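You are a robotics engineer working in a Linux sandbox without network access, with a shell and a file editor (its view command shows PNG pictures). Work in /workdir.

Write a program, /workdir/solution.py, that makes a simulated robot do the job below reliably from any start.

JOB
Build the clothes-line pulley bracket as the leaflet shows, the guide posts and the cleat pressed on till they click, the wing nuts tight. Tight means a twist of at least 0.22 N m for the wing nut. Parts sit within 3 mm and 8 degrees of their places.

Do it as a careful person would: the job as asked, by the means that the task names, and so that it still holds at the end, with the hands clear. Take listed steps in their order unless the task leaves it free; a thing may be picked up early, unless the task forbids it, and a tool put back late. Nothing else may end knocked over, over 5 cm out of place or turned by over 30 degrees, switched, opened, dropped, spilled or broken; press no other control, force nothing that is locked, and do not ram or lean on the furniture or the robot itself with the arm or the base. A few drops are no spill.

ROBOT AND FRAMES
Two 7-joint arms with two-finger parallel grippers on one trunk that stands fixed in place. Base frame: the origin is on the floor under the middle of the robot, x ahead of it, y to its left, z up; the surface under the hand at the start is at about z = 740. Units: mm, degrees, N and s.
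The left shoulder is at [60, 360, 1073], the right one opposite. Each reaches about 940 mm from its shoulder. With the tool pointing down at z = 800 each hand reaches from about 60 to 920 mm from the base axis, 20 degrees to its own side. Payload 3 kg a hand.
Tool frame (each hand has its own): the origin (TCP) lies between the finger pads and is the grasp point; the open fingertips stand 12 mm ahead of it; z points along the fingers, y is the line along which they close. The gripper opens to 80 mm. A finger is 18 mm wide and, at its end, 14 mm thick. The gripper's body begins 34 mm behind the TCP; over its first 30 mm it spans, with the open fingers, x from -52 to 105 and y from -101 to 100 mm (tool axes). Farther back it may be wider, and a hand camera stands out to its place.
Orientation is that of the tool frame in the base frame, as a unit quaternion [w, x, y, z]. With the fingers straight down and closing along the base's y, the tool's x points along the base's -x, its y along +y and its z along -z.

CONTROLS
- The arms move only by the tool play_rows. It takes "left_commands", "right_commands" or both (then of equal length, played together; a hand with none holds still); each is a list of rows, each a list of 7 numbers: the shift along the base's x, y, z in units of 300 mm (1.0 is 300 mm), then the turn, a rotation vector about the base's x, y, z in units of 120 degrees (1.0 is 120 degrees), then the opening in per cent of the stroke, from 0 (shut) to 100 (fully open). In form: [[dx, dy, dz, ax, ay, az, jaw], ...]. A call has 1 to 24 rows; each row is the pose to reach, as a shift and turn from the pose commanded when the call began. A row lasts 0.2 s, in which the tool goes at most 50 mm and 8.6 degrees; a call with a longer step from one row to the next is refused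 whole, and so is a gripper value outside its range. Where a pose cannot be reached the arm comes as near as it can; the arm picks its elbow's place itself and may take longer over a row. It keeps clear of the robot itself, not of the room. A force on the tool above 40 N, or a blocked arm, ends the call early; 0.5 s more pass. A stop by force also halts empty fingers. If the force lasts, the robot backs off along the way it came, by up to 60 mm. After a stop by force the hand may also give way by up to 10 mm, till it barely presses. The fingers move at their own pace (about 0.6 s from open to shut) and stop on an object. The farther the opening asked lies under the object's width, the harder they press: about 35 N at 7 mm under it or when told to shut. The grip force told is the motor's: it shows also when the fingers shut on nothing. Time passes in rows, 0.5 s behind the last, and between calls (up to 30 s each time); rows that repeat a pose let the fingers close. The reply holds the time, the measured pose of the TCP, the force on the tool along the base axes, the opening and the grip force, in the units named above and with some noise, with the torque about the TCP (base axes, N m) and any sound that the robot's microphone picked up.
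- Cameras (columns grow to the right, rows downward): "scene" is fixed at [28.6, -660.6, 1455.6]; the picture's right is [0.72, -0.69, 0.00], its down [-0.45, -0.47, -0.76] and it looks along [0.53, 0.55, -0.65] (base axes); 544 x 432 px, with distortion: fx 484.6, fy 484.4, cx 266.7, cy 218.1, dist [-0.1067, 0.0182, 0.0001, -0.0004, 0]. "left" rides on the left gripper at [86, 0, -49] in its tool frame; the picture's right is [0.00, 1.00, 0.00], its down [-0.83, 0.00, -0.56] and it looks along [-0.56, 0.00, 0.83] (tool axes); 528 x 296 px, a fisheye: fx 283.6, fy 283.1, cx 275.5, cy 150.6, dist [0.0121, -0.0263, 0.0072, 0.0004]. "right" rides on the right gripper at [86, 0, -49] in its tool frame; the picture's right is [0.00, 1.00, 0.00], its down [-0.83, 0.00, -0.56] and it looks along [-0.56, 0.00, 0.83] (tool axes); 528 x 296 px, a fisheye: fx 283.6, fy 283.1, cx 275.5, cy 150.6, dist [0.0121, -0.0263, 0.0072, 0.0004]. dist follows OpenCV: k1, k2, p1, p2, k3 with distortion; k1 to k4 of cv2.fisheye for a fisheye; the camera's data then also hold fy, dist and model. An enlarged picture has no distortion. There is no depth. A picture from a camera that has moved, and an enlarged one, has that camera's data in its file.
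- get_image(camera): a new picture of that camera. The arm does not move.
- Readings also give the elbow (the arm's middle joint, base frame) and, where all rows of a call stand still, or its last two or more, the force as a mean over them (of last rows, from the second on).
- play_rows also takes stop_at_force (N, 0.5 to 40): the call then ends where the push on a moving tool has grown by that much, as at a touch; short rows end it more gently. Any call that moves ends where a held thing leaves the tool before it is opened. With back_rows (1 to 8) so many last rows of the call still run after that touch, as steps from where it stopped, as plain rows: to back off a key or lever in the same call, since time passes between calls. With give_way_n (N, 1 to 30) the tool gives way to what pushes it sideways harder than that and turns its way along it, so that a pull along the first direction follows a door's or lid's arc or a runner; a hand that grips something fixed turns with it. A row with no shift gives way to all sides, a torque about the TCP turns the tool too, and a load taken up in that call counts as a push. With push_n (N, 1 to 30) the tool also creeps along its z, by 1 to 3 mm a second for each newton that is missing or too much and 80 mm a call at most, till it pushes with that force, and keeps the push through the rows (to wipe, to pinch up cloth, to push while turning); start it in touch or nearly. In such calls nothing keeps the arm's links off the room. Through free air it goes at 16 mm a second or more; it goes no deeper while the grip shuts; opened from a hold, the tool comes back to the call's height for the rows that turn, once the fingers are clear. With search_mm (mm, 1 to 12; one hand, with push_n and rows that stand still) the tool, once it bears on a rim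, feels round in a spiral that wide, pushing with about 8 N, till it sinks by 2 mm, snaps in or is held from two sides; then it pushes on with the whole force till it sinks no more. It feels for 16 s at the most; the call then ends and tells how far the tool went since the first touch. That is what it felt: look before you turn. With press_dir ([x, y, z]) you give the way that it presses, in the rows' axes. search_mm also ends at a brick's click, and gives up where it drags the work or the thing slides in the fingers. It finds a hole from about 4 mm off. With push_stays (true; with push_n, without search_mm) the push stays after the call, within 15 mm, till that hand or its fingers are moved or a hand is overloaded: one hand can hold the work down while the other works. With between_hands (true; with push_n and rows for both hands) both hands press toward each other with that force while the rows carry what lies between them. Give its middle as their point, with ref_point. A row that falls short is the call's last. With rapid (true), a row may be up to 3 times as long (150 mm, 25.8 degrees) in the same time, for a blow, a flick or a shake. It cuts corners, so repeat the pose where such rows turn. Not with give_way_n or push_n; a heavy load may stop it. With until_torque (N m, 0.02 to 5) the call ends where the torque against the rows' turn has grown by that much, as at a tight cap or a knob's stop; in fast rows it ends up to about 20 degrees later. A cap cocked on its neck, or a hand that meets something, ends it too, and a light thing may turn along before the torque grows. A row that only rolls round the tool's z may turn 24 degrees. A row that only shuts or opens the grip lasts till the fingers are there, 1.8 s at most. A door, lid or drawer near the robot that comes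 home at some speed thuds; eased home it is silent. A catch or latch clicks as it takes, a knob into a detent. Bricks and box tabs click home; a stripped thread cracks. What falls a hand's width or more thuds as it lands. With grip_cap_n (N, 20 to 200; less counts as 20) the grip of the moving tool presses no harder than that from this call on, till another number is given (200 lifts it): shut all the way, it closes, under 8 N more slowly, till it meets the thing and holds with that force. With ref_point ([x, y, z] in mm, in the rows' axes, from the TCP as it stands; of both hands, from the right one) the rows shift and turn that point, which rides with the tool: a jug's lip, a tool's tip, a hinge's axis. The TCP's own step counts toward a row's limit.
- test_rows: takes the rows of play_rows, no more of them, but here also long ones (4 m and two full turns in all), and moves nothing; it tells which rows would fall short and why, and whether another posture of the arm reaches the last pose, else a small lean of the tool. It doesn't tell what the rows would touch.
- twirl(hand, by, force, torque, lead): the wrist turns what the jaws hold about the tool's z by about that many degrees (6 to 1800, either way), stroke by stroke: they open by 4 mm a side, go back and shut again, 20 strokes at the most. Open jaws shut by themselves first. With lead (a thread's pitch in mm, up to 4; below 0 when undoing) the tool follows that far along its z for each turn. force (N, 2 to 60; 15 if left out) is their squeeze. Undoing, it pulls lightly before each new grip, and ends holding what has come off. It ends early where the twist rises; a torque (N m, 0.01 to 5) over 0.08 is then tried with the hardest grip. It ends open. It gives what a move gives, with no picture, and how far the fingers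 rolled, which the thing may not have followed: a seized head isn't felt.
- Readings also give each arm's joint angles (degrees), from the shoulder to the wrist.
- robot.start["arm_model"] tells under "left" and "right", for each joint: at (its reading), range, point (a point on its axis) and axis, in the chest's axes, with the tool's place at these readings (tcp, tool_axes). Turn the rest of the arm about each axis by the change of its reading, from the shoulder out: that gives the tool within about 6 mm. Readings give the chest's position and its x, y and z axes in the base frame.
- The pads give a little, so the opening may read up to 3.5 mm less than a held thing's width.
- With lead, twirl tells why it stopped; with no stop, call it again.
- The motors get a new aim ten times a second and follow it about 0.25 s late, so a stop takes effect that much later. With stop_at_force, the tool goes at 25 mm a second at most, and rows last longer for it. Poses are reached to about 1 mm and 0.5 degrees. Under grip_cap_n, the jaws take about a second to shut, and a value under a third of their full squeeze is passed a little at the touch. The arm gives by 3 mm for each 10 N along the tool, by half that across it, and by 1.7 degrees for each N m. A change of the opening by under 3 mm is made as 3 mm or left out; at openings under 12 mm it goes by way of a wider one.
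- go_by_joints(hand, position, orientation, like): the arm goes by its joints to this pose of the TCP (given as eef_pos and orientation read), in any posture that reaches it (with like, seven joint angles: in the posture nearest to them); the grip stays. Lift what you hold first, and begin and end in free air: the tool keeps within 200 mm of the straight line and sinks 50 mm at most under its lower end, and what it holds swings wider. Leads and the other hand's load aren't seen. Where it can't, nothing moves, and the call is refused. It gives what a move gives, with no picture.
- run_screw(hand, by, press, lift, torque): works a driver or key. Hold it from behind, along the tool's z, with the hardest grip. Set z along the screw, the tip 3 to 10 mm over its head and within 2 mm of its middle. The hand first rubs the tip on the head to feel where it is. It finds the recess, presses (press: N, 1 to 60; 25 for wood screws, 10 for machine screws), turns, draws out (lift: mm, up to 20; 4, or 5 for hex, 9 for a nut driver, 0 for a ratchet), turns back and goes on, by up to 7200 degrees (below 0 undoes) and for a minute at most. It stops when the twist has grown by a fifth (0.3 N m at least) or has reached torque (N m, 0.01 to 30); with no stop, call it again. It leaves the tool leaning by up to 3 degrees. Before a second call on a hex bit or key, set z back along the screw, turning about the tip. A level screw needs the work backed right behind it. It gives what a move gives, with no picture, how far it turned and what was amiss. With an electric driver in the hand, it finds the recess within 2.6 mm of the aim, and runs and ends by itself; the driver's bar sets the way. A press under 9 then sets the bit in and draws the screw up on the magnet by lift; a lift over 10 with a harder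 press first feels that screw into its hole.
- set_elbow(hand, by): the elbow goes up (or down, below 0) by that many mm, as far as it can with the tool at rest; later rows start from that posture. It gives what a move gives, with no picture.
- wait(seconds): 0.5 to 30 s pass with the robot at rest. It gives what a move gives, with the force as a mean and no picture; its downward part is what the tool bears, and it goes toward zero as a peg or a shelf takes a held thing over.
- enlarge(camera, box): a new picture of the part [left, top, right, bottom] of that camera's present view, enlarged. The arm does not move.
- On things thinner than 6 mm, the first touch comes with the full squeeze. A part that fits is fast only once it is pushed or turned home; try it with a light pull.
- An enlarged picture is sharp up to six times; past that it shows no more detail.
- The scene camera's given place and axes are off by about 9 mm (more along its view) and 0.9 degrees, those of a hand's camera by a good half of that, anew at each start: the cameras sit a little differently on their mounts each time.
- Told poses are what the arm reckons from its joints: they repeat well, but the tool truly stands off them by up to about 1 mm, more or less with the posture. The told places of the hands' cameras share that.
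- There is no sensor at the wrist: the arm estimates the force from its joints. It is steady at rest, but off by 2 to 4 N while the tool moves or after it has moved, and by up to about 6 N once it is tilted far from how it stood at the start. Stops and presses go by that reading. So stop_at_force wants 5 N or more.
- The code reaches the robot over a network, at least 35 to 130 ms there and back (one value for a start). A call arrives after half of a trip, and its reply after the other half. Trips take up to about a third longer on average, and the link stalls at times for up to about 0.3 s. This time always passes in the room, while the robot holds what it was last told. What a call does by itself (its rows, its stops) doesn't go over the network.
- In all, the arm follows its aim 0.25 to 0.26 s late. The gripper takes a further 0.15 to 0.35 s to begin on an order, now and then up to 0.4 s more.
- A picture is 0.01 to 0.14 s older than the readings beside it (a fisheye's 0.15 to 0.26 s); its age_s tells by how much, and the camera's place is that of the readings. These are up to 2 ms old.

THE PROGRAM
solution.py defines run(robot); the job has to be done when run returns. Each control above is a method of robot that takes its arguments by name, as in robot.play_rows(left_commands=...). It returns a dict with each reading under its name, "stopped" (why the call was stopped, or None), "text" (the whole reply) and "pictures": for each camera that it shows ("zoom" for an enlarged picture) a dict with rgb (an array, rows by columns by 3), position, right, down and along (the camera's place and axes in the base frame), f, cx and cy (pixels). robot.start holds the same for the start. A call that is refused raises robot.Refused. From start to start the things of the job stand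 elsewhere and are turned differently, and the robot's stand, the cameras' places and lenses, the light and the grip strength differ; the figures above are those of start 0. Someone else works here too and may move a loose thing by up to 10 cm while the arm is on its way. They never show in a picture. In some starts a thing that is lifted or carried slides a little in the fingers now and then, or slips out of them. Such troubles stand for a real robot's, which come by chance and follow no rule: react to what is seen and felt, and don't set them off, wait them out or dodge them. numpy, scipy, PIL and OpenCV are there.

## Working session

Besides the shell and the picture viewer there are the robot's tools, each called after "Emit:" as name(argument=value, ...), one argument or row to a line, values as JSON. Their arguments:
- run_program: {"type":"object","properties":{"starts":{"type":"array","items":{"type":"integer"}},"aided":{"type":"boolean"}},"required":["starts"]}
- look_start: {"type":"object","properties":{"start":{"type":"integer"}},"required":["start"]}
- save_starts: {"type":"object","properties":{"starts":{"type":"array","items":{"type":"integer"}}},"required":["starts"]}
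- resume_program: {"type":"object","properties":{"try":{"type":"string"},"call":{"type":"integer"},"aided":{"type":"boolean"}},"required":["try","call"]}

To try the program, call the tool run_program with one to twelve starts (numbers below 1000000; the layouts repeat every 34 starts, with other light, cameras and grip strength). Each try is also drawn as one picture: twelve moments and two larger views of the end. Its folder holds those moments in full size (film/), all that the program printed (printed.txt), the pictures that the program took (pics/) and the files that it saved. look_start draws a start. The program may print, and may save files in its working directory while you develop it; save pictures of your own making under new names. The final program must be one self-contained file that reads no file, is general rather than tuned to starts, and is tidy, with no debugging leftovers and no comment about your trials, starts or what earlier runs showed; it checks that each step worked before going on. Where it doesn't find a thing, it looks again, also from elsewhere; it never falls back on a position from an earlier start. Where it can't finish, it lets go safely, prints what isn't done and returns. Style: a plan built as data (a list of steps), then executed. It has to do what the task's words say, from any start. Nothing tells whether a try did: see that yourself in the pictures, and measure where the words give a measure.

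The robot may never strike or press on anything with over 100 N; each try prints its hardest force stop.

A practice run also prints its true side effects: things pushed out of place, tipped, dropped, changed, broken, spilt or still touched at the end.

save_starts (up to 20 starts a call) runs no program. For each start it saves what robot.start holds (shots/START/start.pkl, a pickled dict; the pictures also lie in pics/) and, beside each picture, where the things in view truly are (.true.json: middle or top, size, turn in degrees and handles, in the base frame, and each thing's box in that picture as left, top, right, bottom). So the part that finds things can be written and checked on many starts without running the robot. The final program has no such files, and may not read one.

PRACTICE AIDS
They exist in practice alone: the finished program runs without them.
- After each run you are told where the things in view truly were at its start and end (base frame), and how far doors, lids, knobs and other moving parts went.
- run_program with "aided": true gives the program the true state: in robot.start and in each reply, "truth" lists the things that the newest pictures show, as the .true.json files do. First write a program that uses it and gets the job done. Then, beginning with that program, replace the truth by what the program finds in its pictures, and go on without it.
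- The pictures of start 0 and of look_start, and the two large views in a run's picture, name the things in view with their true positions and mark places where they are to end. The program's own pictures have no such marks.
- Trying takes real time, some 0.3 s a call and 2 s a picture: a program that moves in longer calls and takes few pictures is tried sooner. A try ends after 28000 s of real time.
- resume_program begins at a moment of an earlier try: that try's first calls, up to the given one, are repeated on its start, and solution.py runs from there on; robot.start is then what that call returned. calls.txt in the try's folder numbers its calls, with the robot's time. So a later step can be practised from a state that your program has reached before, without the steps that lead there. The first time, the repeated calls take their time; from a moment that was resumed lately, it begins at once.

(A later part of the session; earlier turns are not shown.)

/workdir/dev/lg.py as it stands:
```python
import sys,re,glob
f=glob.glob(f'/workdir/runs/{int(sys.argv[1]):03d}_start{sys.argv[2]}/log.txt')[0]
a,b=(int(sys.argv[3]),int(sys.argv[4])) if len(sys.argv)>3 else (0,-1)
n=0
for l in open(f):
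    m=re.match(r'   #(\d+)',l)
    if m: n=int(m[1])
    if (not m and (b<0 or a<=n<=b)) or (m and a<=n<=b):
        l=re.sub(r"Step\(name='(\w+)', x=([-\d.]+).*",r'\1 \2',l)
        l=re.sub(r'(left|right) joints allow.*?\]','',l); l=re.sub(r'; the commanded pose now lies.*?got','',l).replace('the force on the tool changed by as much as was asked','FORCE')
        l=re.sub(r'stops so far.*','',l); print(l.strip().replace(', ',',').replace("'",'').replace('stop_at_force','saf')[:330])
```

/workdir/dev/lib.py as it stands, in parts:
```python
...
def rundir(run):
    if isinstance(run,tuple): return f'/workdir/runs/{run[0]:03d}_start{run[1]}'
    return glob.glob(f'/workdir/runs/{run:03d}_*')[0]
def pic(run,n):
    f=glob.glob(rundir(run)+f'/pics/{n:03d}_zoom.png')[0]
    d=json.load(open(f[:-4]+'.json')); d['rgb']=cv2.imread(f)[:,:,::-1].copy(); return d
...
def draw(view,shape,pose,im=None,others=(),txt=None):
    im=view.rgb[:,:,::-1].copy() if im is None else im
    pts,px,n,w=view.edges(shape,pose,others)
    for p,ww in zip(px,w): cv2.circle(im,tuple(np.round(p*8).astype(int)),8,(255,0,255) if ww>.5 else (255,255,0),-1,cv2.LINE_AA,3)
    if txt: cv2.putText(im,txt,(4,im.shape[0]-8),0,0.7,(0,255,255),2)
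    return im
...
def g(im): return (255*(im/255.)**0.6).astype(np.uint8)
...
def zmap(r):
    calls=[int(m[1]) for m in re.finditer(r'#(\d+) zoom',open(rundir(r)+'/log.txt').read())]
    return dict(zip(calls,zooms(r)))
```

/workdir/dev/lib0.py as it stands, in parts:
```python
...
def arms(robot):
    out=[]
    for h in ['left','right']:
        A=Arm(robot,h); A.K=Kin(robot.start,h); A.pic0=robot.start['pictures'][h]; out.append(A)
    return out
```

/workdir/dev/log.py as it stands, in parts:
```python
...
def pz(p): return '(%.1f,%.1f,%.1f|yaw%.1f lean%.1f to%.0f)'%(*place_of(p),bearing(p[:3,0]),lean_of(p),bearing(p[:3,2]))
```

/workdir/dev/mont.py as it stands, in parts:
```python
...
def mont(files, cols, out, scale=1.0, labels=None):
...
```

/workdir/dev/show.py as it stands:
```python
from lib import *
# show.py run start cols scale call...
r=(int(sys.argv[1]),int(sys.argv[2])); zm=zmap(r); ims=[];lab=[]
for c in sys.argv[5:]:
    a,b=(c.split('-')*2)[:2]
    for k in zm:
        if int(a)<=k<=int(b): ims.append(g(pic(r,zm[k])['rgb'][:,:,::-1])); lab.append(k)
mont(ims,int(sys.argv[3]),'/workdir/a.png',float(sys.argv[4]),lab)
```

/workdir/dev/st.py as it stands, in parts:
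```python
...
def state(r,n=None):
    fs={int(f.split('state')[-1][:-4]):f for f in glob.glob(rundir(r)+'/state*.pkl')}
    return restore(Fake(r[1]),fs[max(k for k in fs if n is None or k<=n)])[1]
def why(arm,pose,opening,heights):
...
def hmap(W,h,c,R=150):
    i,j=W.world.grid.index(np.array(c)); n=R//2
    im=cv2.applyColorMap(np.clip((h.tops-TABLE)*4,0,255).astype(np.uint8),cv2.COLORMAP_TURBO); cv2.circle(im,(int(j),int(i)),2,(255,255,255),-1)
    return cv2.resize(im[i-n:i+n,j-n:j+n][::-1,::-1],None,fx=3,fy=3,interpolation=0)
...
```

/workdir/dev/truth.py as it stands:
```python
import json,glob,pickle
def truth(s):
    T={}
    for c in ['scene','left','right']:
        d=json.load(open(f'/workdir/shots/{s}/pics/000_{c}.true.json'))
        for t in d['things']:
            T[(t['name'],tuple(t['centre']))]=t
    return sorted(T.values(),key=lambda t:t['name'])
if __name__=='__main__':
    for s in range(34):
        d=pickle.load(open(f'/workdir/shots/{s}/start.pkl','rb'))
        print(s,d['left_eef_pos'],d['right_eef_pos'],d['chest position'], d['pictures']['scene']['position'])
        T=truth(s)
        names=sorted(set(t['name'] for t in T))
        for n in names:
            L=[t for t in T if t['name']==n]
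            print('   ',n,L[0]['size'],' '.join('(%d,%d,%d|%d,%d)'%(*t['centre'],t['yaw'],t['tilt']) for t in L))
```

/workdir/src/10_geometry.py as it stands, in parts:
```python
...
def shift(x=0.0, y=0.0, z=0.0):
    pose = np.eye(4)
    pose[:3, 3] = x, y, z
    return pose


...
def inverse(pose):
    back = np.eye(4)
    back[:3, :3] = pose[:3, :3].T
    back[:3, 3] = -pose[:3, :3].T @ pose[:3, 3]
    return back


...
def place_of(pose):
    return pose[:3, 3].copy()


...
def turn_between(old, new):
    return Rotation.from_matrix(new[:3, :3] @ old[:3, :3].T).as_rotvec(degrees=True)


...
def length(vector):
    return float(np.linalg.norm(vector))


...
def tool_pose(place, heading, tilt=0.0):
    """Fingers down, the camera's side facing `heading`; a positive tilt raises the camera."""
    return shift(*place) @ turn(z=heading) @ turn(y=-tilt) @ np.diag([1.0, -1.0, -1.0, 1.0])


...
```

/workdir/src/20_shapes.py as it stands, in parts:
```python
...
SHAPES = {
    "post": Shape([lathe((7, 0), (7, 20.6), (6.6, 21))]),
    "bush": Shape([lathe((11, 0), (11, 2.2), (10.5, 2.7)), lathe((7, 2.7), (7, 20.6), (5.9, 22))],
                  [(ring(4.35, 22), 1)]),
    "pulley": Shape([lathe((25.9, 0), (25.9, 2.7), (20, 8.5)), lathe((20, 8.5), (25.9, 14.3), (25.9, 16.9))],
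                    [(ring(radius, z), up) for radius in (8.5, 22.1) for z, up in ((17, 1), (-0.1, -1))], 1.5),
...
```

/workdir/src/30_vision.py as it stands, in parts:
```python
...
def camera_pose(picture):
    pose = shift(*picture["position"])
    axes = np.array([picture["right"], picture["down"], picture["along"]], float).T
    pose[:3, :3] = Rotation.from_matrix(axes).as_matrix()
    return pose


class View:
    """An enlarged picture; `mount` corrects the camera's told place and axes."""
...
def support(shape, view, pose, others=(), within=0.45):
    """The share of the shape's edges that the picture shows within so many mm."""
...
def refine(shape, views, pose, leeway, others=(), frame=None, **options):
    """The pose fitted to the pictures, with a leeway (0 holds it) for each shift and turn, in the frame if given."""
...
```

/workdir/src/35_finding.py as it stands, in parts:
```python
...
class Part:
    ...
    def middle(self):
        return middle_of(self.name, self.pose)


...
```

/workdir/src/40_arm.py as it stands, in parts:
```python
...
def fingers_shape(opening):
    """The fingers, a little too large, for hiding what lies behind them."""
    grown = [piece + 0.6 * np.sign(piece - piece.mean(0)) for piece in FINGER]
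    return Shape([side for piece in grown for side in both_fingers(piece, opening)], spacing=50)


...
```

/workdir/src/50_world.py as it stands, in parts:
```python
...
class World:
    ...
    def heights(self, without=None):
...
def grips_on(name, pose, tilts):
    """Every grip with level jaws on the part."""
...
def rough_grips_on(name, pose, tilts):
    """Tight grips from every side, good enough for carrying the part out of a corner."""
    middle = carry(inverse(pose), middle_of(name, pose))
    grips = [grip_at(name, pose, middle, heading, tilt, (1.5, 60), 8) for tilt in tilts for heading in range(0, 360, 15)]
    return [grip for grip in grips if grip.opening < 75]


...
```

View /workdir/a.png

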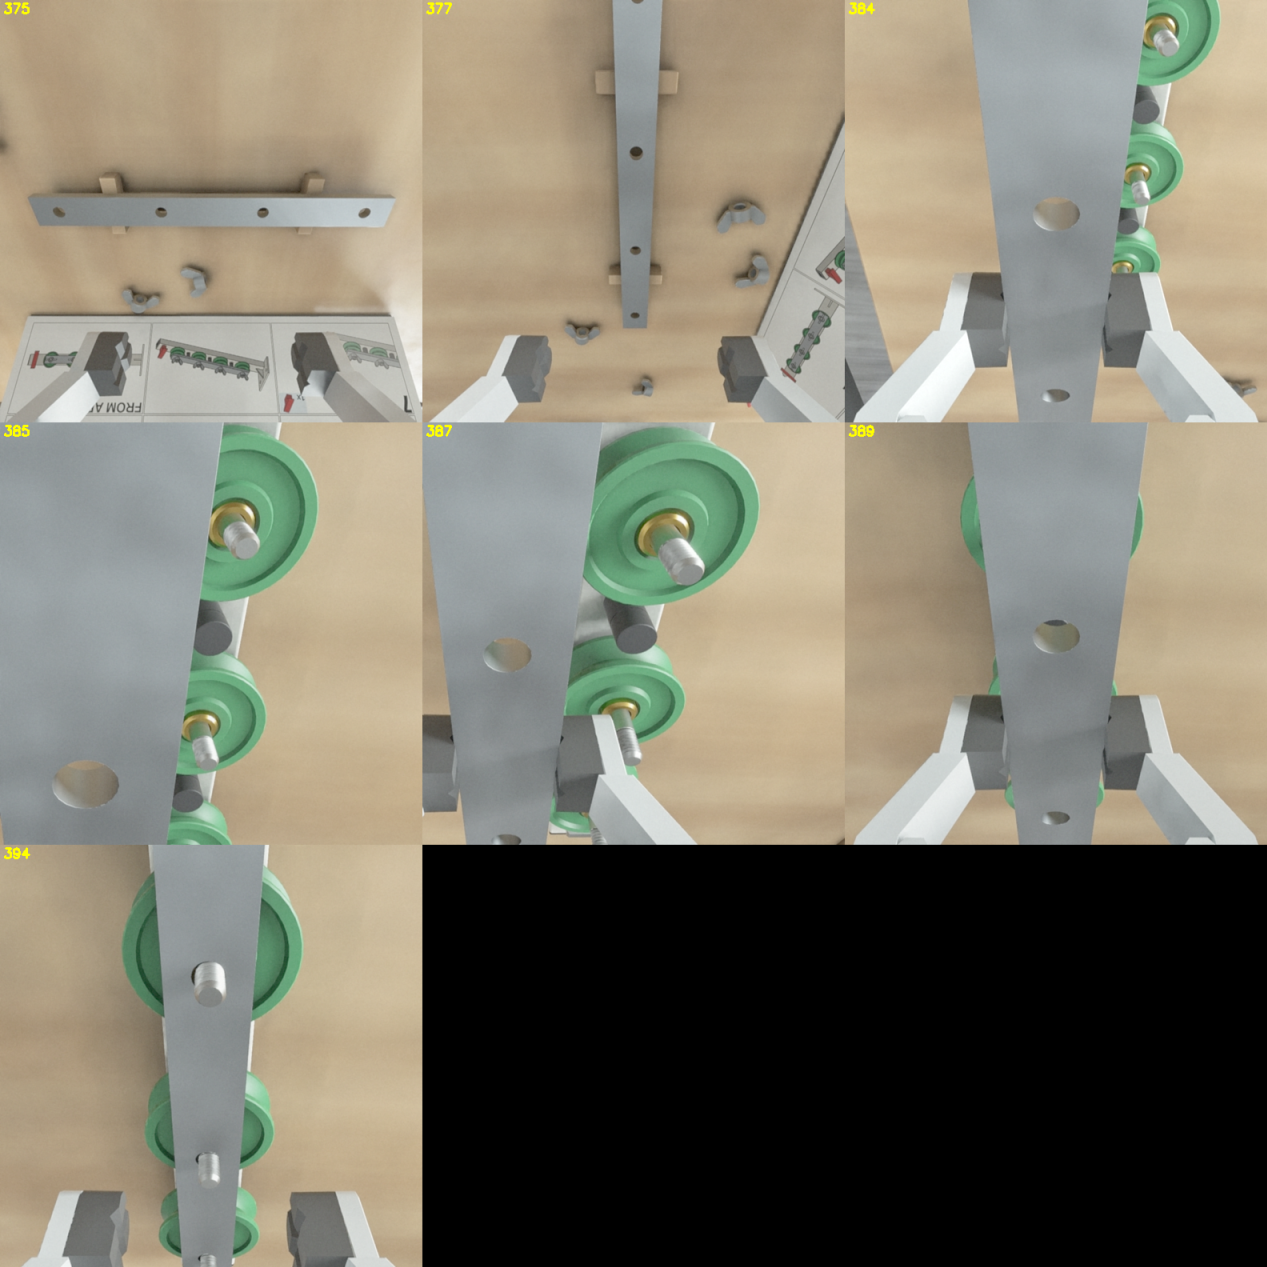

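```bash
cd /workdir/dev; for s in 43 51 55 58 63; do echo == $s; python3 lg.py 23 $s 0 9999 | awk '/STEP bar/{f=1} f' | grep -vE "zoom|go_b" | awk '/^pick .* bar/{g=1} g{print} /^insert|TROUBLE/{if(g)g=0}' | grep -E "in_hand|saf|push_n|insert|measure_br|TROUBLE" | cut -c1-150 | head -24; done
```

```text
== 43
#482 673.9 l play10 {saf: 6} p=[581.5,371.8,755.7] F=[1.0,1.8,1.3] M=-0.06 w=24.7 g=35.8
#491 684.5 l play10 {saf: 7.0} p=[582.1,371.3,753.6] F=[0.2,-0.4,3.5] M=-0.04 w=39.6 g=0.0
in_hand bar 0.89 [0.3,0.6,1.8,-0.0,1.7,0.4]
measure_bracket (441.1,138.8,740.5|yaw122.0 lean0.2 to47)
measure_bracket (442.4,138.3,740.1|yaw121.9 lean0.2 to49)
in_hand bar 0.88 [-0.0,0.5,0.0,-0.0,0.0,0.1]
#501 696.8 l play14 {saf: 7} p=[442.1,138.3,799.4] F=[1.1,0.5,0.3] M=-0.14 w=24.6 g=35.8 stopped in row 14 (left hand): FORCE
insert foot above seat 4.2
== 51
in_hand bar 0.88 [0.0,0.4,-0.0,-0.0,0.2,0.4]
measure_bracket (490.5,-56.1,739.6|yaw92.9 lean0.3 to-21)
measure_bracket (490.3,-56.0,740.1|yaw92.9 lean0.3 to-27)
in_hand bar 0.90 [0.0,0.4,-0.9,-0.0,0.3,0.4]
#449 590.5 l play13 {saf: 7} p=[490.8,-56.9,810.0] F=[1.7,-1.0,0.6] M=0.1 w=24.4 g=47.9 stopped in row 7 (left hand): FORCE
#450 593.4 l play4 {push_n: 10,search_mm: 4} p=[490.3,-55.8,798.9] F=[0.0,-0.2,0.9] M=0.15 w=24.4 g=48.0 stopped in row 4 (left hand): it sank and bea
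insert foot above seat 9.2
== 55
#439 552.7 l play10 {saf: 6} p=[651.1,348.1,755.2] F=[1.7,-0.8,-1.3] M=0.06 w=24.6 g=43.1
#448 562.6 l play10 {saf: 7.0} p=[653.7,347.2,753.9] F=[0.2,-0.9,-0.4] M=0.08 w=39.6 g=0.1
in_hand bar 0.91 [-0.0,0.9,-0.1,-0.0,0.2,0.4]
measure_bracket (578.5,-71.1,738.9|yaw-86.4 lean0.3 to-30)
measure_bracket (578.2,-72.0,739.6|yaw-86.5 lean0.3 to-30)
in_hand bar 0.83 [0.1,0.6,-1.3,-0.0,0.2,0.4]
#458 574.5 l play13 {saf: 7} p=[578.0,-72.1,795.6] F=[1.2,-0.2,-0.2] M=-0.01 w=24.6 g=42.7 stopped in row 13 (left hand): FORCE
insert foot above seat 1.9
== 58
in_hand bar 0.81 [-0.0,0.5,0.0,-0.0,-0.1,0.6]
measure_bracket (507.8,150.2,739.3|yaw75.4 lean0.1 to-133)
measure_bracket (507.8,150.4,740.3|yaw76.0 lean0.0 to-155)
in_hand bar 0.79 [-0.0,0.5,-0.0,0.0,0.1,0.8]
#463 641.5 l play13 {saf: 7} p=[507.6,150.5,810.3] F=[0.2,1.3,0.6] M=0.06 w=24.5 g=36.9 stopped in row 8 (left hand): FORCE
#464 647.9 l play4 {push_n: 10,search_mm: 4} p=[510.7,151.8,791.0] F=[0.0,0.4,0.2] M=0.04 w=24.5 g=37.2 stopped in row 4 (left hand): it sank and bear
insert foot above seat 0.0
== 63
in_hand bar 0.45 [-0.0,-0.0,6.6,0.0,-0.2,-0.0]
TROUBLE 390 the bar has slid in the fingers
in_hand bar 0.60 [0.0,-0.4,-0.0,-0.0,0.0,-0.6]
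measure_bracket (479.4,24.1,739.9|yaw-106.4 lean0.2 to-48)
measure_bracket (479.1,23.6,739.7|yaw-106.5 lean0.2 to-36)
in_hand bar 0.41 [-0.6,-0.1,3.2,0.0,-3.0,0.3]
TROUBLE 429 the bar has slid in the fingers
in_hand bar 0.63 [0.8,-0.2,-1.3,-0.0,4.8,0.1]
measure_bracket (479.2,24.1,740.1|yaw-106.4 lean0.2 to-32)
measure_bracket (479.3,23.6,739.7|yaw-106.5 lean0.2 to-30)
in_hand bar 0.50 [-0.0,-0.2,8.2,0.0,-1.2,0.3]
#470 649.5 l play14 {saf: 7} p=[480.5,22.9,815.8] F=[-0.4,-1.4,1.4] M=0.22 w=24.2 g=48.0 stopped in row 11 (left hand): FORCE
insert foot above seat 13.4
```

```bash
cd /workdir/dev; ls ../runs/023_start48 | grep -v state; cat > b1.py <<'E'
from st import *
import re
def calls(r):
    out={}
    for l in open(rundir(r)+'/log.txt'):
        m=re.match(r'   #(\d+) zoom (\w+)',l)
        if m: out[int(m[1])]=m[2]
    return out
def view_at(r,W,c,opening):
    arm=W.arms[calls(r)[c]=='right']; p=pic(r,zmap(r)[c]); tool=camera_pose(p)@inverse(arm.camera)
    return View(p,arm.mount,(fingers_shape(opening),tool)),tool
if __name__=='__main__':
  ims=[]
  for s,c in ((48,389),(51,448),(55,457),(58,462),(43,500),(63,469)):
    r=(23,s); W=state(r,c); v,tool=view_at(r,W,c,24)
    held=inverse(tool_pose((0,0,9),0))
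    best=None
    for dx in range(-6,7,2):
      for dz in (-2,0,2):
        p=refine(SHAPES['bar'],[v],tool@shift(dx,0,dz)@held,(3,.5,2,.3,1,.5),frame=tool@shift(z=3)); sc=support(SHAPES['bar'],v,p)
        if best is None or sc>best[0]: best=sc,p
    h=inverse(tool)@best[1]; print(s,W.arms[calls(r)[c]=='right'].mount,round(best[0],2),np.r_[place_of(h)-place_of(held),turn_between(held,h)].round(2))
    ims.append(draw(v,SHAPES['bar'],tool@held))
  mont(ims,3,'/workdir/a.png',.9)
E
python3 b1.py
```

```text
calls.txt
film
film.png
log.txt
pics
printed.txt
solution.py
48 [ 0.18 -2.76 -8.57  0.36  0.14 -0.32] 0.98 [-0.82  0.04  0.13  0.    0.04 -0.17]
51 [ 0.48  2.03 11.78  0.42 -0.12  0.08] 0.97 [-0.65 -0.02 -0.25  0.    0.36  0.02]
55 [-4.86 -0.95 -0.43 -0.04 -0.26 -0.11] 0.97 [-0.69 -0.15  4.77  0.02  0.36  0.18]
58 [ 4.41  6.54  0.31  0.67 -0.16 -0.38] 0.98 [-0.27  0.16  0.17  0.    0.38  0.15]
43 [ 1.98 -5.03  1.22  0.25  0.17 -0.03] 0.97 [ 0.34  0.01  4.66 -0.01  0.16 -0.02]
63 [-4.75  2.4   1.24  0.5   0.12 -0.77] 0.96 [ 0.04 -0.39  5.83  0.01  0.95 -0.21]
```

View /workdir/a.png

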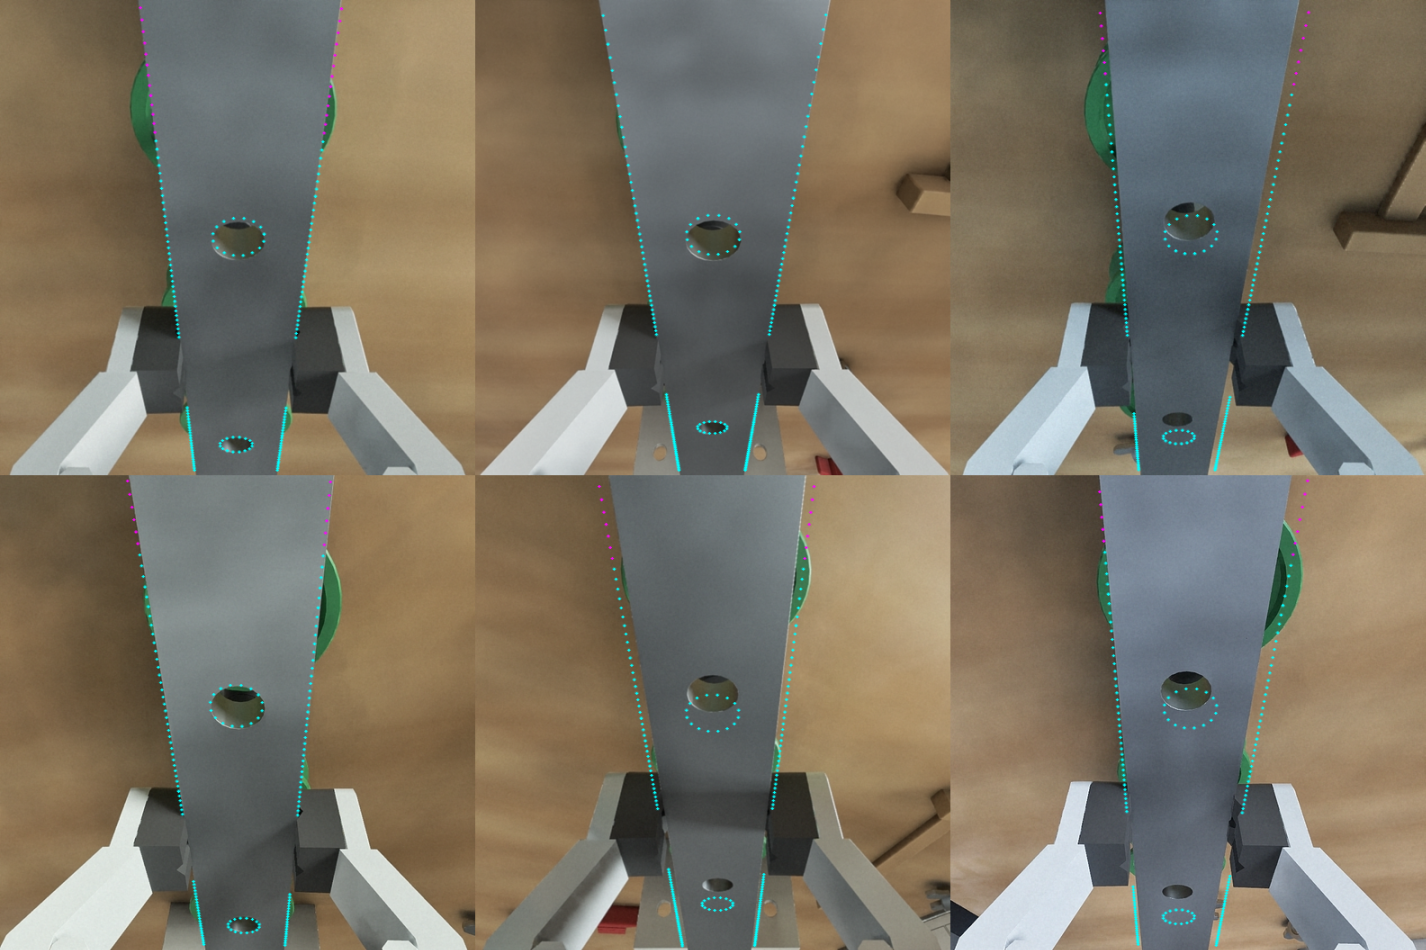

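```bash
cd /workdir/dev; python3 lg.py 23 51 446 456 | cut -c1-260; python3 lg.py 23 63 378 392 | cut -c1-160;  python3 lg.py 23 55 456 507 | grep -vE "go_b|zoom" | cut -c1-160 | tail -22; python3 show.py 23 51 3 0.8 453 473 492-493 512-513
```

```text
#446 zoom left
measure_bracket (490.3,-56.0,740.1|yaw92.9 lean0.3 to-27)
#447 588.2 l play4  p=[490.0,-56.1,821.7] F=[1.5,-0.3,-1.0] M=0.01 w=24.4 g=47.9
#448 zoom left
in_hand bar 0.90 [0.0,0.4,-0.9,-0.0,0.3,0.4]
#449 590.5 l play13 {saf: 7} p=[490.8,-56.9,810.0] F=[1.7,-1.0,0.6] M=0.1 w=24.4 g=47.9 stopped in row 7 (left hand): FORCE
#450 593.4 l play4 {push_n: 10,search_mm: 4} p=[490.3,-55.8,798.9] F=[0.0,-0.2,0.9] M=0.15 w=24.4 g=48.0 stopped in row 4 (left hand): it sank and bears again,or is held from two sides; the commanded pose is now the measured one the left tool went since the fi
insert foot above seat 9.2
#451 594.4 l play1  p=[490.3,-55.8,798.9] F=[0.5,-0.2,0.3] M=0.1 w=40.6 g=0.0
#452 595.7 l play3  p=[489.9,-55.3,853.7] F=[-0.1,0.6,-0.5] M=0.06 w=40.6 g=0.0
#453 zoom left
TROUBLE 453 the bracket is not where it was
#454 597.0 l play1  p=[490.3,-56.2,890.3] F=[1.5,-0.7,-1.5] M=0.0 w=40.6 g=0.0
#455 599.2 l go_b  p=[509.5,295.1,1110.5] F=[-0.6,-0.6,0.8] M=-0.11 w=40.6 g=0.2
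#456 600.4 l play1  p=[509.6,294.9,1110.5] F=[-0.6,-0.7,0.8] M=-0.09 w=80.1 g=0.0
#378 zoom left
seated pulley 0.94 [-0.2,-0.2,0.7,0.0,0.0,0.0]
STEP bar 0 call 378 t 514.5
#379 516.6 l play2  p=[446.8,-91.6,889.9] F=[-0.8,-1.4,-1.1] M=0.15 w=66.3 g=0.0
#380 518.9 l go_b  p=[625.9,-12.3,889.9] F=[-3.5,-2.8,1.9] M=0.01 w=66.3 g=0.1
#381 zoom left
measure bar True 0.92 (625.6,-12.8,754.0|yaw91.2 lean0.0 to0)
#382 522.3 l go_b  p=[625.9,-12.8,890.3] F=[-1.8,-3.0,0.1] M=0.03 w=66.3 g=0.0
#383 zoom left
measure bar True 0.99 (625.4,-9.7,754.0|yaw91.2 lean0.0 to0)
#384 523.8 l play1  p=[625.9,-12.8,890.3] F=[-1.9,-2.8,0.2] M=0.04 w=40.3 g=0.0
#385 525.2 l play4  p=[625.4,-9.2,786.7] F=[-0.2,-0.9,0.4] M=0.14 w=40.3 g=0.1
#386 527.8 l play10 {saf: 7.0} p=[625.6,-9.6,763.5] F=[-0.3,-1.9,1.2] M=0.09 w=40.3 g=0.0
#387 529.1 l play1  p=[625.5,-9.6,763.6] F=[-0.3,-1.4,0.8] M=0.08 w=24.4 g=48.3
#388 530.3 l play3  p=[624.8,-9.7,890.0] F=[-0.5,-0.6,-2.3] M=-0.13 w=24.4 g=48.8
pick left bar tilt 0 w=24.4
#389 532.4 l go_b  p=[436.4,36.4,890.2] F=[0.0,-2.4,0.1] M=0.17 w=24.4 g=48.0
#390 zoom left
in_hand bar 0.45 [-0.0,-0.0,6.6,0.0,-0.2,-0.0]
TROUBLE 390 the bar has slid in the fingers
#391 535.2 l go_b  p=[676.3,395.8,889.4] F=[1.3,-2.1,-1.3] M=-0.08 w=24.4 g=48.1
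#392 536.7 l play4  p=[676.0,395.9,776.5] F=[-0.6,-1.4,-1.4] M=0.1 w=24.4 g=48.1
#464 581.3 l play1  p=[510.0,295.0,1110.1] F=[2.4,-0.5,-0.1] M=0.1 w=79.5 g=0.0
#468 583.6 l play1  p=[620.4,295.1,1110.1] F=[0.7,0.1,-0.6] M=0.22 w=79.5 g=0.0
#473 589.0 r play1  p=[509.7,-254.9,1109.6] F=[-1.4,-1.0,1.1] M=-0.16 w=79.8 g=0.1
#477 591.3 r play1  p=[620.0,-254.6,1109.7] F=[0.6,-0.2,0.0] M=-0.38 w=79.8 g=0.1
survey (575.8,-73.1,740.0|yaw-86.2 lean0.0 to0) bar:1.00@827,72/0 cleat:0.90@703,-301/90 nut:0.89@573,-344/90 nut:0.88@768,-149/90 nut:0.79@730,-423/90 nut:0.69
STEP bar 0 call 479 t 591.3
measure_bracket (577.2,-73.2,740.5|yaw-86.6 lean0.1 to123)
seated bar 0.74 [0.3,-0.0,4.9,0.0,0.0,0.8]
#483 617.2 r play1  p=[575.5,-73.0,890.1] F=[-0.5,-0.8,0.6] M=0.0 w=0.0 g=32.8
#484 618.4 r play3  p=[577.1,-73.3,815.1] F=[-0.5,0.5,1.8] M=-0.14 w=0.0 g=32.6
#485 620.1 r play6 {saf: 7.0} p=[577.4,-73.2,802.4] F=[-1.8,-1.1,5.5] M=-0.03 w=0.0 g=32.8
TROUBLE 485 the fingers missed the bar
#486 621.2 r play2  p=[576.3,-73.1,890.7] F=[-2.3,0.5,1.5] M=-0.16 w=0.0 g=32.9
#488 625.2 r play1  p=[530.1,-274.6,1109.8] F=[-0.5,-0.8,1.3] M=-0.19 w=79.8 g=0.1
#492 627.5 r play1  p=[639.9,-275.0,1110.0] F=[-1.1,0.4,1.9] M=-0.25 w=79.8 g=0.0
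#497 634.6 l play1  p=[529.9,274.8,1110.4] F=[1.4,-0.6,-0.5] M=0.2 w=79.5 g=0.1
#501 637.0 l play1  p=[640.1,274.9,1110.0] F=[0.6,-0.6,-0.8] M=0.11 w=79.5 g=0.1
survey (575.8,-73.4,740.0|yaw-86.2 lean0.0 to0) nut:0.92@574,-344/90 cleat:0.88@703,-302/90 nut:0.88@768,-149/90 nut:0.79@730,-424/90 nut:0.72@824,-319/90
STEP bar 0 call 503 t 637.0
measure_bracket (577.5,-73.8,740.4|yaw-86.6 lean0.0 to129)
seated bar 0.88 [0.4,0.0,2.0,0.0,0.0,0.5]
STEP nut -120.0 call 507 t 660.8
```

View /workdir/a.png

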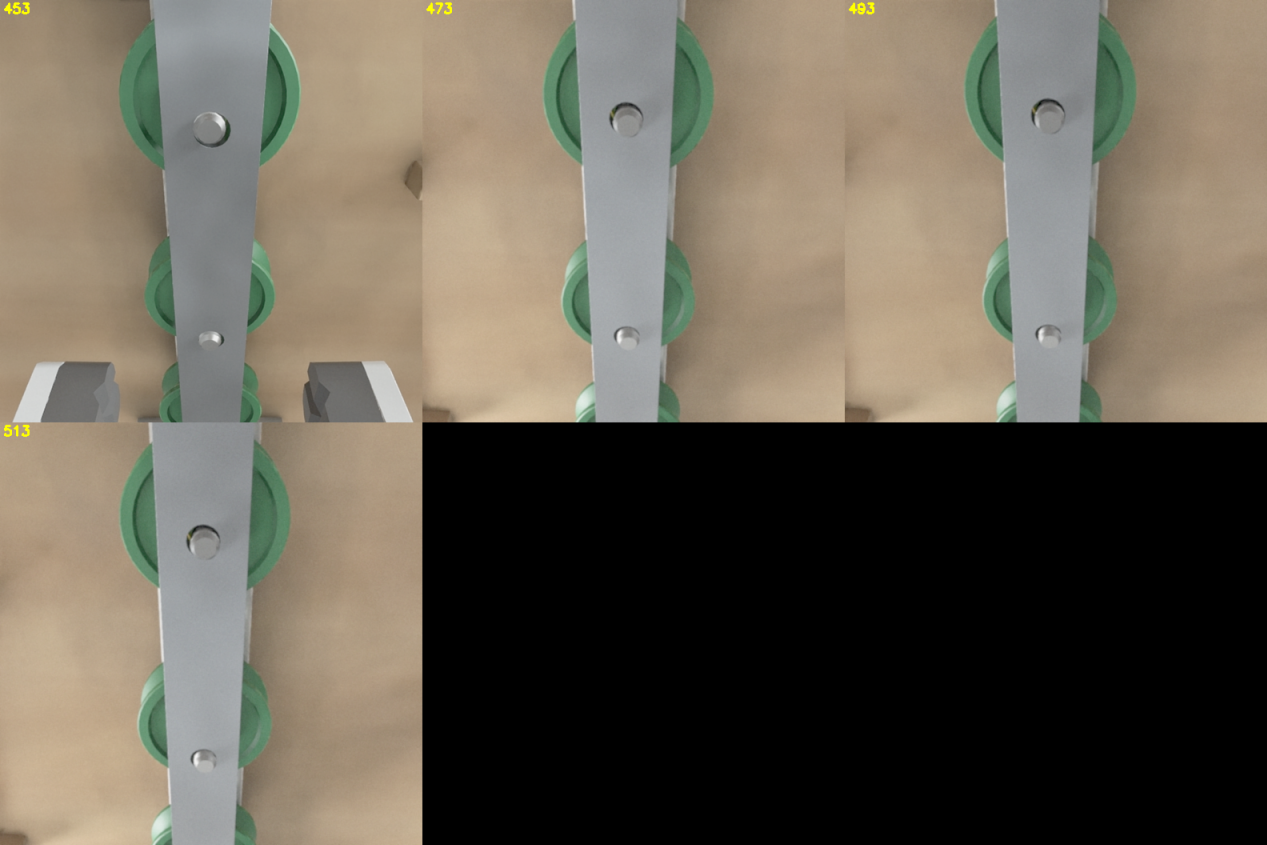

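```bash
cd /workdir/dev; python3 - <<'E'
from truth import *
for t in truth(6): print({k:v for k,v in t.items() if k not in('box',)})
E
python3 lg.py 23 40 | grep survey | head -1 | cut -c1-700; cat pf.py | head -30
```

```text
{'name': 'flanged bush', 'centre': [657.0, -262.0, 751.0], 'size': [22.0, 21.0, 22.0], 'yaw': 82.0, 'tilt': 0, 'foot_top_z': [740.0, 762.0]}
{'name': 'flanged bush', 'centre': [698.0, 56.0, 751.0], 'size': [22.0, 21.0, 22.0], 'yaw': -127.0, 'tilt': 0, 'foot_top_z': [740.0, 762.0]}
{'name': 'flanged bush', 'centre': [695.0, -65.0, 751.0], 'size': [22.0, 21.0, 22.0], 'yaw': 67.0, 'tilt': 0, 'foot_top_z': [740.0, 762.0]}
{'name': 'flanged bush', 'centre': [891.0, -147.0, 751.0], 'size': [22.0, 21.0, 22.0], 'yaw': -85.0, 'tilt': 0, 'foot_top_z': [740.0, 762.0]}
{'name': 'guide post', 'centre': [607.0, 239.0, 747.0], 'size': [14.0, 14.0, 21.0], 'yaw': 4.0, 'tilt': 89, 'foot_top_z': [740.0, 754.0]}
{'name': 'guide post', 'centre': [526.0, 430.0, 747.0], 'size': [14.0, 14.0, 21.0], 'yaw': -159.0, 'tilt': 89, 'foot_top_z': [740.0, 754.0]}
{'name': 'keeper bar', 'centre': [626.0, 44.0, 758.0], 'size': [280.0, 25.0, 8.0], 'yaw': -89.0, 'tilt': 0, 'foot_top_z': [754.0, 762.0]}
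{'name': 'line pulley', 'centre': [726.0, 401.0, 748.0], 'size': [52.0, 52.0, 17.0], 'yaw': -18.0, 'tilt': 0, 'foot_top_z': [740.0, 757.0]}
{'name': 'line pulley', 'centre': [529.0, 300.0, 748.0], 'size': [52.0, 52.0, 17.0], 'yaw': -139.0, 'tilt': 0, 'foot_top_z': [740.0, 757.0]}
{'name': 'line pulley', 'centre': [634.0, 459.0, 748.0], 'size': [52.0, 52.0, 17.0], 'yaw': 25.0, 'tilt': 0, 'foot_top_z': [740.0, 757.0]}
{'name': 'line pulley', 'centre': [463.0, 469.0, 748.0], 'size': [52.0, 52.0, 17.0], 'yaw': -155.0, 'tilt': 0, 'foot_top_z': [740.0, 757.0]}
{'name': 'pulley bracket arm', 'centre': [448.0, 35.0, 771.0], 'size': [398.0, 100.0, 62.0], 'yaw': -64.0, 'tilt': 0, 'foot_top_z': [740.0, 802.0]}
{'name': 'wing nut', 'centre': [722.0, 148.0, 748.0], 'size': [40.0, 16.0, 21.0], 'yaw': -94.0, 'tilt': 90, 'foot_top_z': [740.0, 756.0]}
{'name': 'wing nut', 'centre': [768.0, -279.0, 748.0], 'size': [40.0, 16.0, 21.0], 'yaw': -3.0, 'tilt': 90, 'foot_top_z': [740.0, 756.0]}
{'name': 'wing nut', 'centre': [874.0, -249.0, 748.0], 'size': [40.0, 16.0, 21.0], 'yaw': 5.0, 'tilt': 90, 'foot_top_z': [740.0, 756.0]}
{'name': 'wing nut', 'centre': [598.0, -261.0, 748.0], 'size': [40.0, 16.0, 21.0], 'yaw': 39.0, 'tilt': 90, 'foot_top_z': [740.0, 756.0]}
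survey (446.6,33.7,740.0|yaw-63.9 lean0.0 to0) bar:1.00@624,44/0 pulley:0.94@462,469/0 pulley:0.94@528,300/0 post:0.91@605,239/90 pulley:0.90@724,400/0 pulley:0.89@632,458/0 bush:0.89@695,56/0 nut:0.89@595,-261/90 post:0.87@635,293/90 bush:0.87@656,-261/0 cleat:0.87@737,-189/90 nut:0.86@766,-278/90 post:0.86@524,430/90 bush:0.84
from lib import *
from scipy.spatial import cKDTree
def pfit(build,p0,sig,views,pose,leeway,reaches=(2,1.5,1,.8,.5,.4,.3,.3),nuis=0.4,others=()):
    """build(dict)->Shape ; joint fit of dims, pose and small per-view shifts"""
    names=list(sig); p=dict(p0); free=np.flatnonzero(leeway); nv=len(views)
    ch=np.zeros(len(free)); nu=np.zeros((nv,3))
    def P(ch,k,nu):
        c=np.zeros(6); c[free]=ch; c[:3]+=nu[k]; return nudged(pose,c)
    for reach in reaches:
        sh=build(p); alts=[build({**p,n:p[n]+.02}) for n in names]; trees=[cKDTree(a.points) for a in alts]
        J=[];R=[];W=[]
        for k,v in enumerate(views):
            pts,px,nr,w=v.edges(sh,P(ch,k,nu),others)
            if len(pts)<8: continue
            sc=v.scale_at(carry(P(ch,k,nu),pts.mean(0)))
            off,sure=v.nearest_edges(px,nr,max(2,reach*sc))
            f=lambda pose,pts:((v.pixels(pose,pts)-px)*nr).sum(1)/sc
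            cols=[np.clip(f(P(ch,k,nu),a.points[t.query(pts)[1]])/.02,-3,3) for a,t in zip(alts,trees)]
            cols+=[f(P(ch+1e-3*e,k,nu),pts)/1e-3 for e in np.eye(len(free))]
            N=np.zeros((len(pts),nv*3))
            for j in range(3):
                d=np.zeros((nv,3)); d[k,j]=1e-3; N[:,k*3+j]=f(P(ch,k,nu+d),pts)/1e-3
            J.append(np.c_[np.array(cols).T,N]); R.append(off/sc); W.append(w*sure)
        J,R,W=np.vstack(J),np.concatenate(R),np.concatenate(W)
        cur=np.r_[[p[n]-p0[n] for n in names],ch,nu.ravel()]; S=np.r_[[sig[n] for n in names],np.array(leeway,float)[free],np.tile([nuis,nuis,nuis],nv)]
        d=np.zeros(len(cur))
        for width in (1,.5,.3,.3):
            t=W/(1+((R-J@d)/(width*reach))**2)/.5**2
            d=np.linalg.solve(J.T@(J*t[:,None])+np.diag(S**-2.),J.T@(t*R)-cur/S**2)
        for n,x in zip(names,d): p[n]+=x
```

```bash
cd /workdir/dev; cat > b2.py <<'E'
from st import *
ims=[]
for s,name,at in ((40,'bush',(891,-147)),(66,'bush',(882,-325)),(62,'pulley',(908,517)),(55,'nut',(763,-357))):
    W=state((23,s)); p=min((p for p in W.world.loose if p.name==name),key=lambda p:length(p.middle[:2]-at)); h=W.world.heights(without=p)
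    print(s,pz(p.pose),pz(W.world.leaflet),W.world.next_stands,[(q.name,(q.middle-p.middle).round()) for q in W.world.loose if length(q.middle-p.middle)<90 and q is not p])
    from collections import Counter
    for t in (0,15,30,45,54):
        print('  ',t,Counter((a.hand[0],why(a,gr.pose,gr.opening,h)[:3]) for gr in grips_on(name,p.pose,[t])+rough_grips_on(name,p.pose,[t]) for a in W.arms))
    ims.append(hmap(W,h,p.middle[:2],300))
mont(ims,4,'/workdir/a.png',.42)
E
python3 b2.py; for s in 40 66 62; do python3 lg.py 23 $s | grep -B3 -m1 "no hand" | cut -c1-140; done;  python3 lg.py 23 55 | grep -A12 "STEP nut 120" | cut -c1-140 | head -30
```

```text
40 (888.1,-146.2,740.0|yaw0.0 lean0.0 to0) (786.1,95.5,740.0|yaw0.0 lean0.0 to0) {-1: np.float64(575.0), 1: inf} []
   0 Counter({('l', 'gap'): 48, ('r', 'gap'): 48})
   15 Counter({('l', 'gap'): 48, ('r', 'gap'): 48})
   30 Counter({('l', 'gap'): 48, ('r', 'gap'): 48})
   45 Counter({('l', 'gap'): 48, ('r', 'gap'): 48})
   54 Counter({('l', 'gap'): 48, ('r', 'gap'): 48})
66 (879.6,-323.3,740.0|yaw0.0 lean0.0 to0) (785.2,-59.3,740.0|yaw-2.1 lean0.0 to0) {-1: inf, 1: inf} []
   0 Counter({('l', 'gap'): 48, ('r', 'gap'): 48})
   15 Counter({('l', 'gap'): 48, ('r', 'gap'): 48})
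   30 Counter({('l', 'gap'): 48, ('r', 'gap'): 48})
   45 Counter({('l', 'gap'): 42, ('r', 'gap'): 42, ('l', 'ik'): 6, ('r', 'ik'): 6})
   54 Counter({('l', 'gap'): 42, ('r', 'gap'): 42, ('l', 'ik'): 6, ('r', 'ik'): 6})
62 (904.5,512.9,740.0|yaw0.0 lean0.0 to0) (844.9,196.3,740.0|yaw-1.9 lean0.0 to0) {-1: np.float64(615.0), 1: np.float64(275.0)} []
   0 Counter({('l', 'gap'): 48, ('r', 'gap'): 48})
   15 Counter({('l', 'gap'): 48, ('r', 'gap'): 48})
   30 Counter({('l', 'gap'): 48, ('r', 'gap'): 48})
   45 Counter({('l', 'gap'): 48, ('r', 'gap'): 48})
   54 Counter({('l', 'gap'): 48, ('r', 'gap'): 48})
55 (760.8,-347.7,752.4|yaw1.7 lean120.0 to-88) (826.2,0.5,740.0|yaw-1.1 lean0.0 to0) {-1: np.float64(635.0), 1: inf} []
   0 Counter({('l', 'ik'): 26, ('r', 'OK'): 26})
   15 Counter({('l', 'ik'): 26, ('r', 'OK'): 26})
   30 Counter({('l', 'ik'): 24, ('r', 'OK'): 19, ('r', 'ik'): 5, ('l', 'gap'): 2, ('r', 'gap'): 2})
   45 Counter({('l', 'ik'): 15, ('l', 'gap'): 11, ('r', 'gap'): 11, ('r', 'OK'): 10, ('r', 'ik'): 5})
   54 Counter({('l', 'gap'): 19, ('r', 'gap'): 19, ('l', 'ik'): 7, ('r', 'ik'): 4, ('r', 'OK'): 3})
seated bush 0.96 [0.1,-0.0,-0.4,0.0,0.0,0.0]
STEP bush 120.0 call 248 t 326.8
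measure bush True 0.97 (889.7,-146.6,740.0|yaw0.0 lean0.0 to0)
TROUBLE 251 no hand can take the bush
seated bush 0.95 [0.1,-0.2,0.8,0.0,0.0,0.0]
STEP bush 120.0 call 263 t 346.3
measure bush True 0.99 (882.0,-325.3,740.0|yaw0.0 lean0.0 to0)
TROUBLE 266 no hand can take the bush
seated pulley 0.94 [0.1,-0.2,0.3,0.0,0.0,0.0]
STEP pulley 120.0 call 393 t 520.1
measure pulley True 0.94 (908.3,515.3,740.0|yaw0.0 lean0.0 to0)
TROUBLE 396 no hand can take the pulley
STEP nut 120.0 call 1235 t 1659.0
measure nut True 0.90 (731.5,-413.0,748.4|yaw-1.5 lean90.0 to-91)
measure nut True 0.90 (732.3,-414.4,748.4|yaw-0.7 lean90.0 to-91)
TROUBLE 1246 the fingers did not get the nut
survey (576.6,-57.1,740.0|yaw-92.4 lean0.8 to-177) cleat:0.89@703,-302/90 nut:0.72@761,-357/120 post:0.62@778,-654/90
STEP nut 120.0 call 1264 t 1695.8
measure nut True 0.84 (761.2,-347.3,752.4|yaw2.3 lean120.0 to-88)
measure cleat True 0.95 (696.4,-292.7,747.5|yaw40.9 lean90.0 to-49)
pick right cleat tilt 0 w=25.2
put (699.9,-239.3,747.5|yaw0.0 lean90.0 to-90)
measure nut True 0.81 (761.1,-348.6,752.4|yaw2.3 lean120.0 to-88)
TROUBLE 1281 no hand can take the nut
survey (577.0,-56.5,740.0|yaw-92.4 lean0.8 to-177) cleat:0.88@698,-252/90 nut:0.78@761,-357/120 cleat:0.54@1067,281/90
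STEP nut 120.0 call 1298 t 1799.5
measure nut True 0.83 (761.3,-347.3,752.4|yaw2.4 lean120.0 to-88)
TROUBLE 1301 no hand can take the nut
survey (576.6,-56.9,740.0|yaw-92.4 lean0.8 to-177) cleat:0.90@698,-252/90 nut:0.76@761,-357/120
STEP nut 120.0 call 1318 t 1854.2
measure nut True 0.83 (761.5,-347.9,752.4|yaw2.2 lean120.0 to-88)
TROUBLE 1321 no hand can take the nut
survey (576.9,-55.9,740.0|yaw-92.4 lean0.8 to-177) cleat:0.91@698,-252/90 nut:0.79@761,-357/120
STEP nut 120.0 call 1338 t 1910.1
measure nut True 0.82 (761.7,-347.7,752.4|yaw2.1 lean120.0 to-88)
TROUBLE 1341 no hand can take the nut
survey (576.8,-57.0,740.0|yaw-92.4 lean0.8 to-177) cleat:0.86@698,-252/90 nut:0.76@761,-357/120 post:0.59@778,-654/90
STEP nut 120.0 call 1358 t 1963.8
measure nut True 0.85 (761.3,-348.0,752.4|yaw2.2 lean120.0 to-88)
TROUBLE 1361 no hand can take the nut
```

View /workdir/a.png

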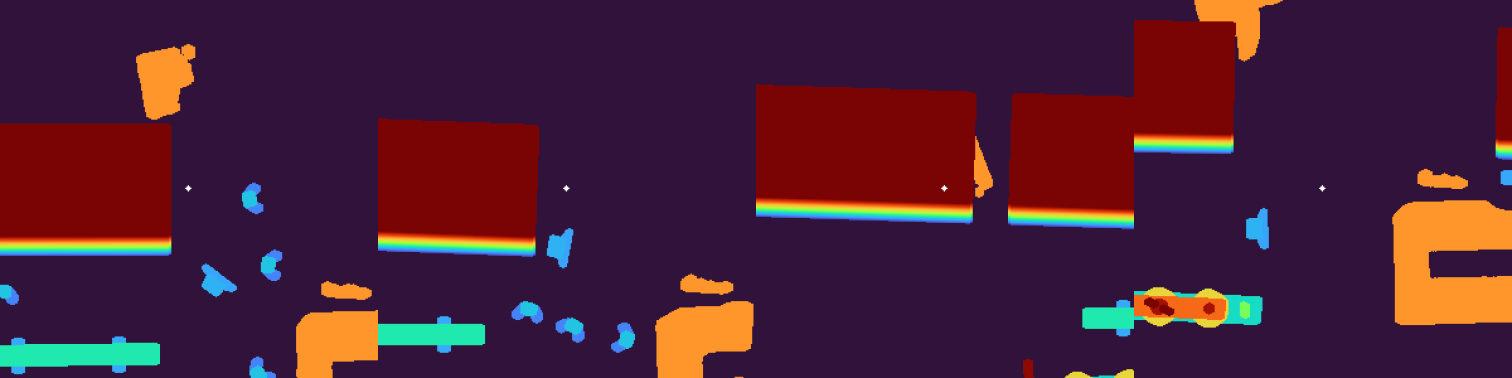

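```bash
cd /workdir/dev; cat > b3.py <<'E'
from st import *
ims=[]
for s,c in ((40,251),(66,266),(62,396)):
    r=(23,s); zm=zmap(r)
    ims.append(g(cv2.imread(f'/workdir/shots/{s%34}/pics/000_scene.png')))
for s,c in ((40,251),(66,266),(62,396)):
    r=(23,s); zm=zmap(r)
    ims.append(g(pic(r,zm[c])['rgb'][:,:,::-1]))
mont(ims,3,'/workdir/a.png',.95)
E
python3 b3.py
```

```text
(no output)
```

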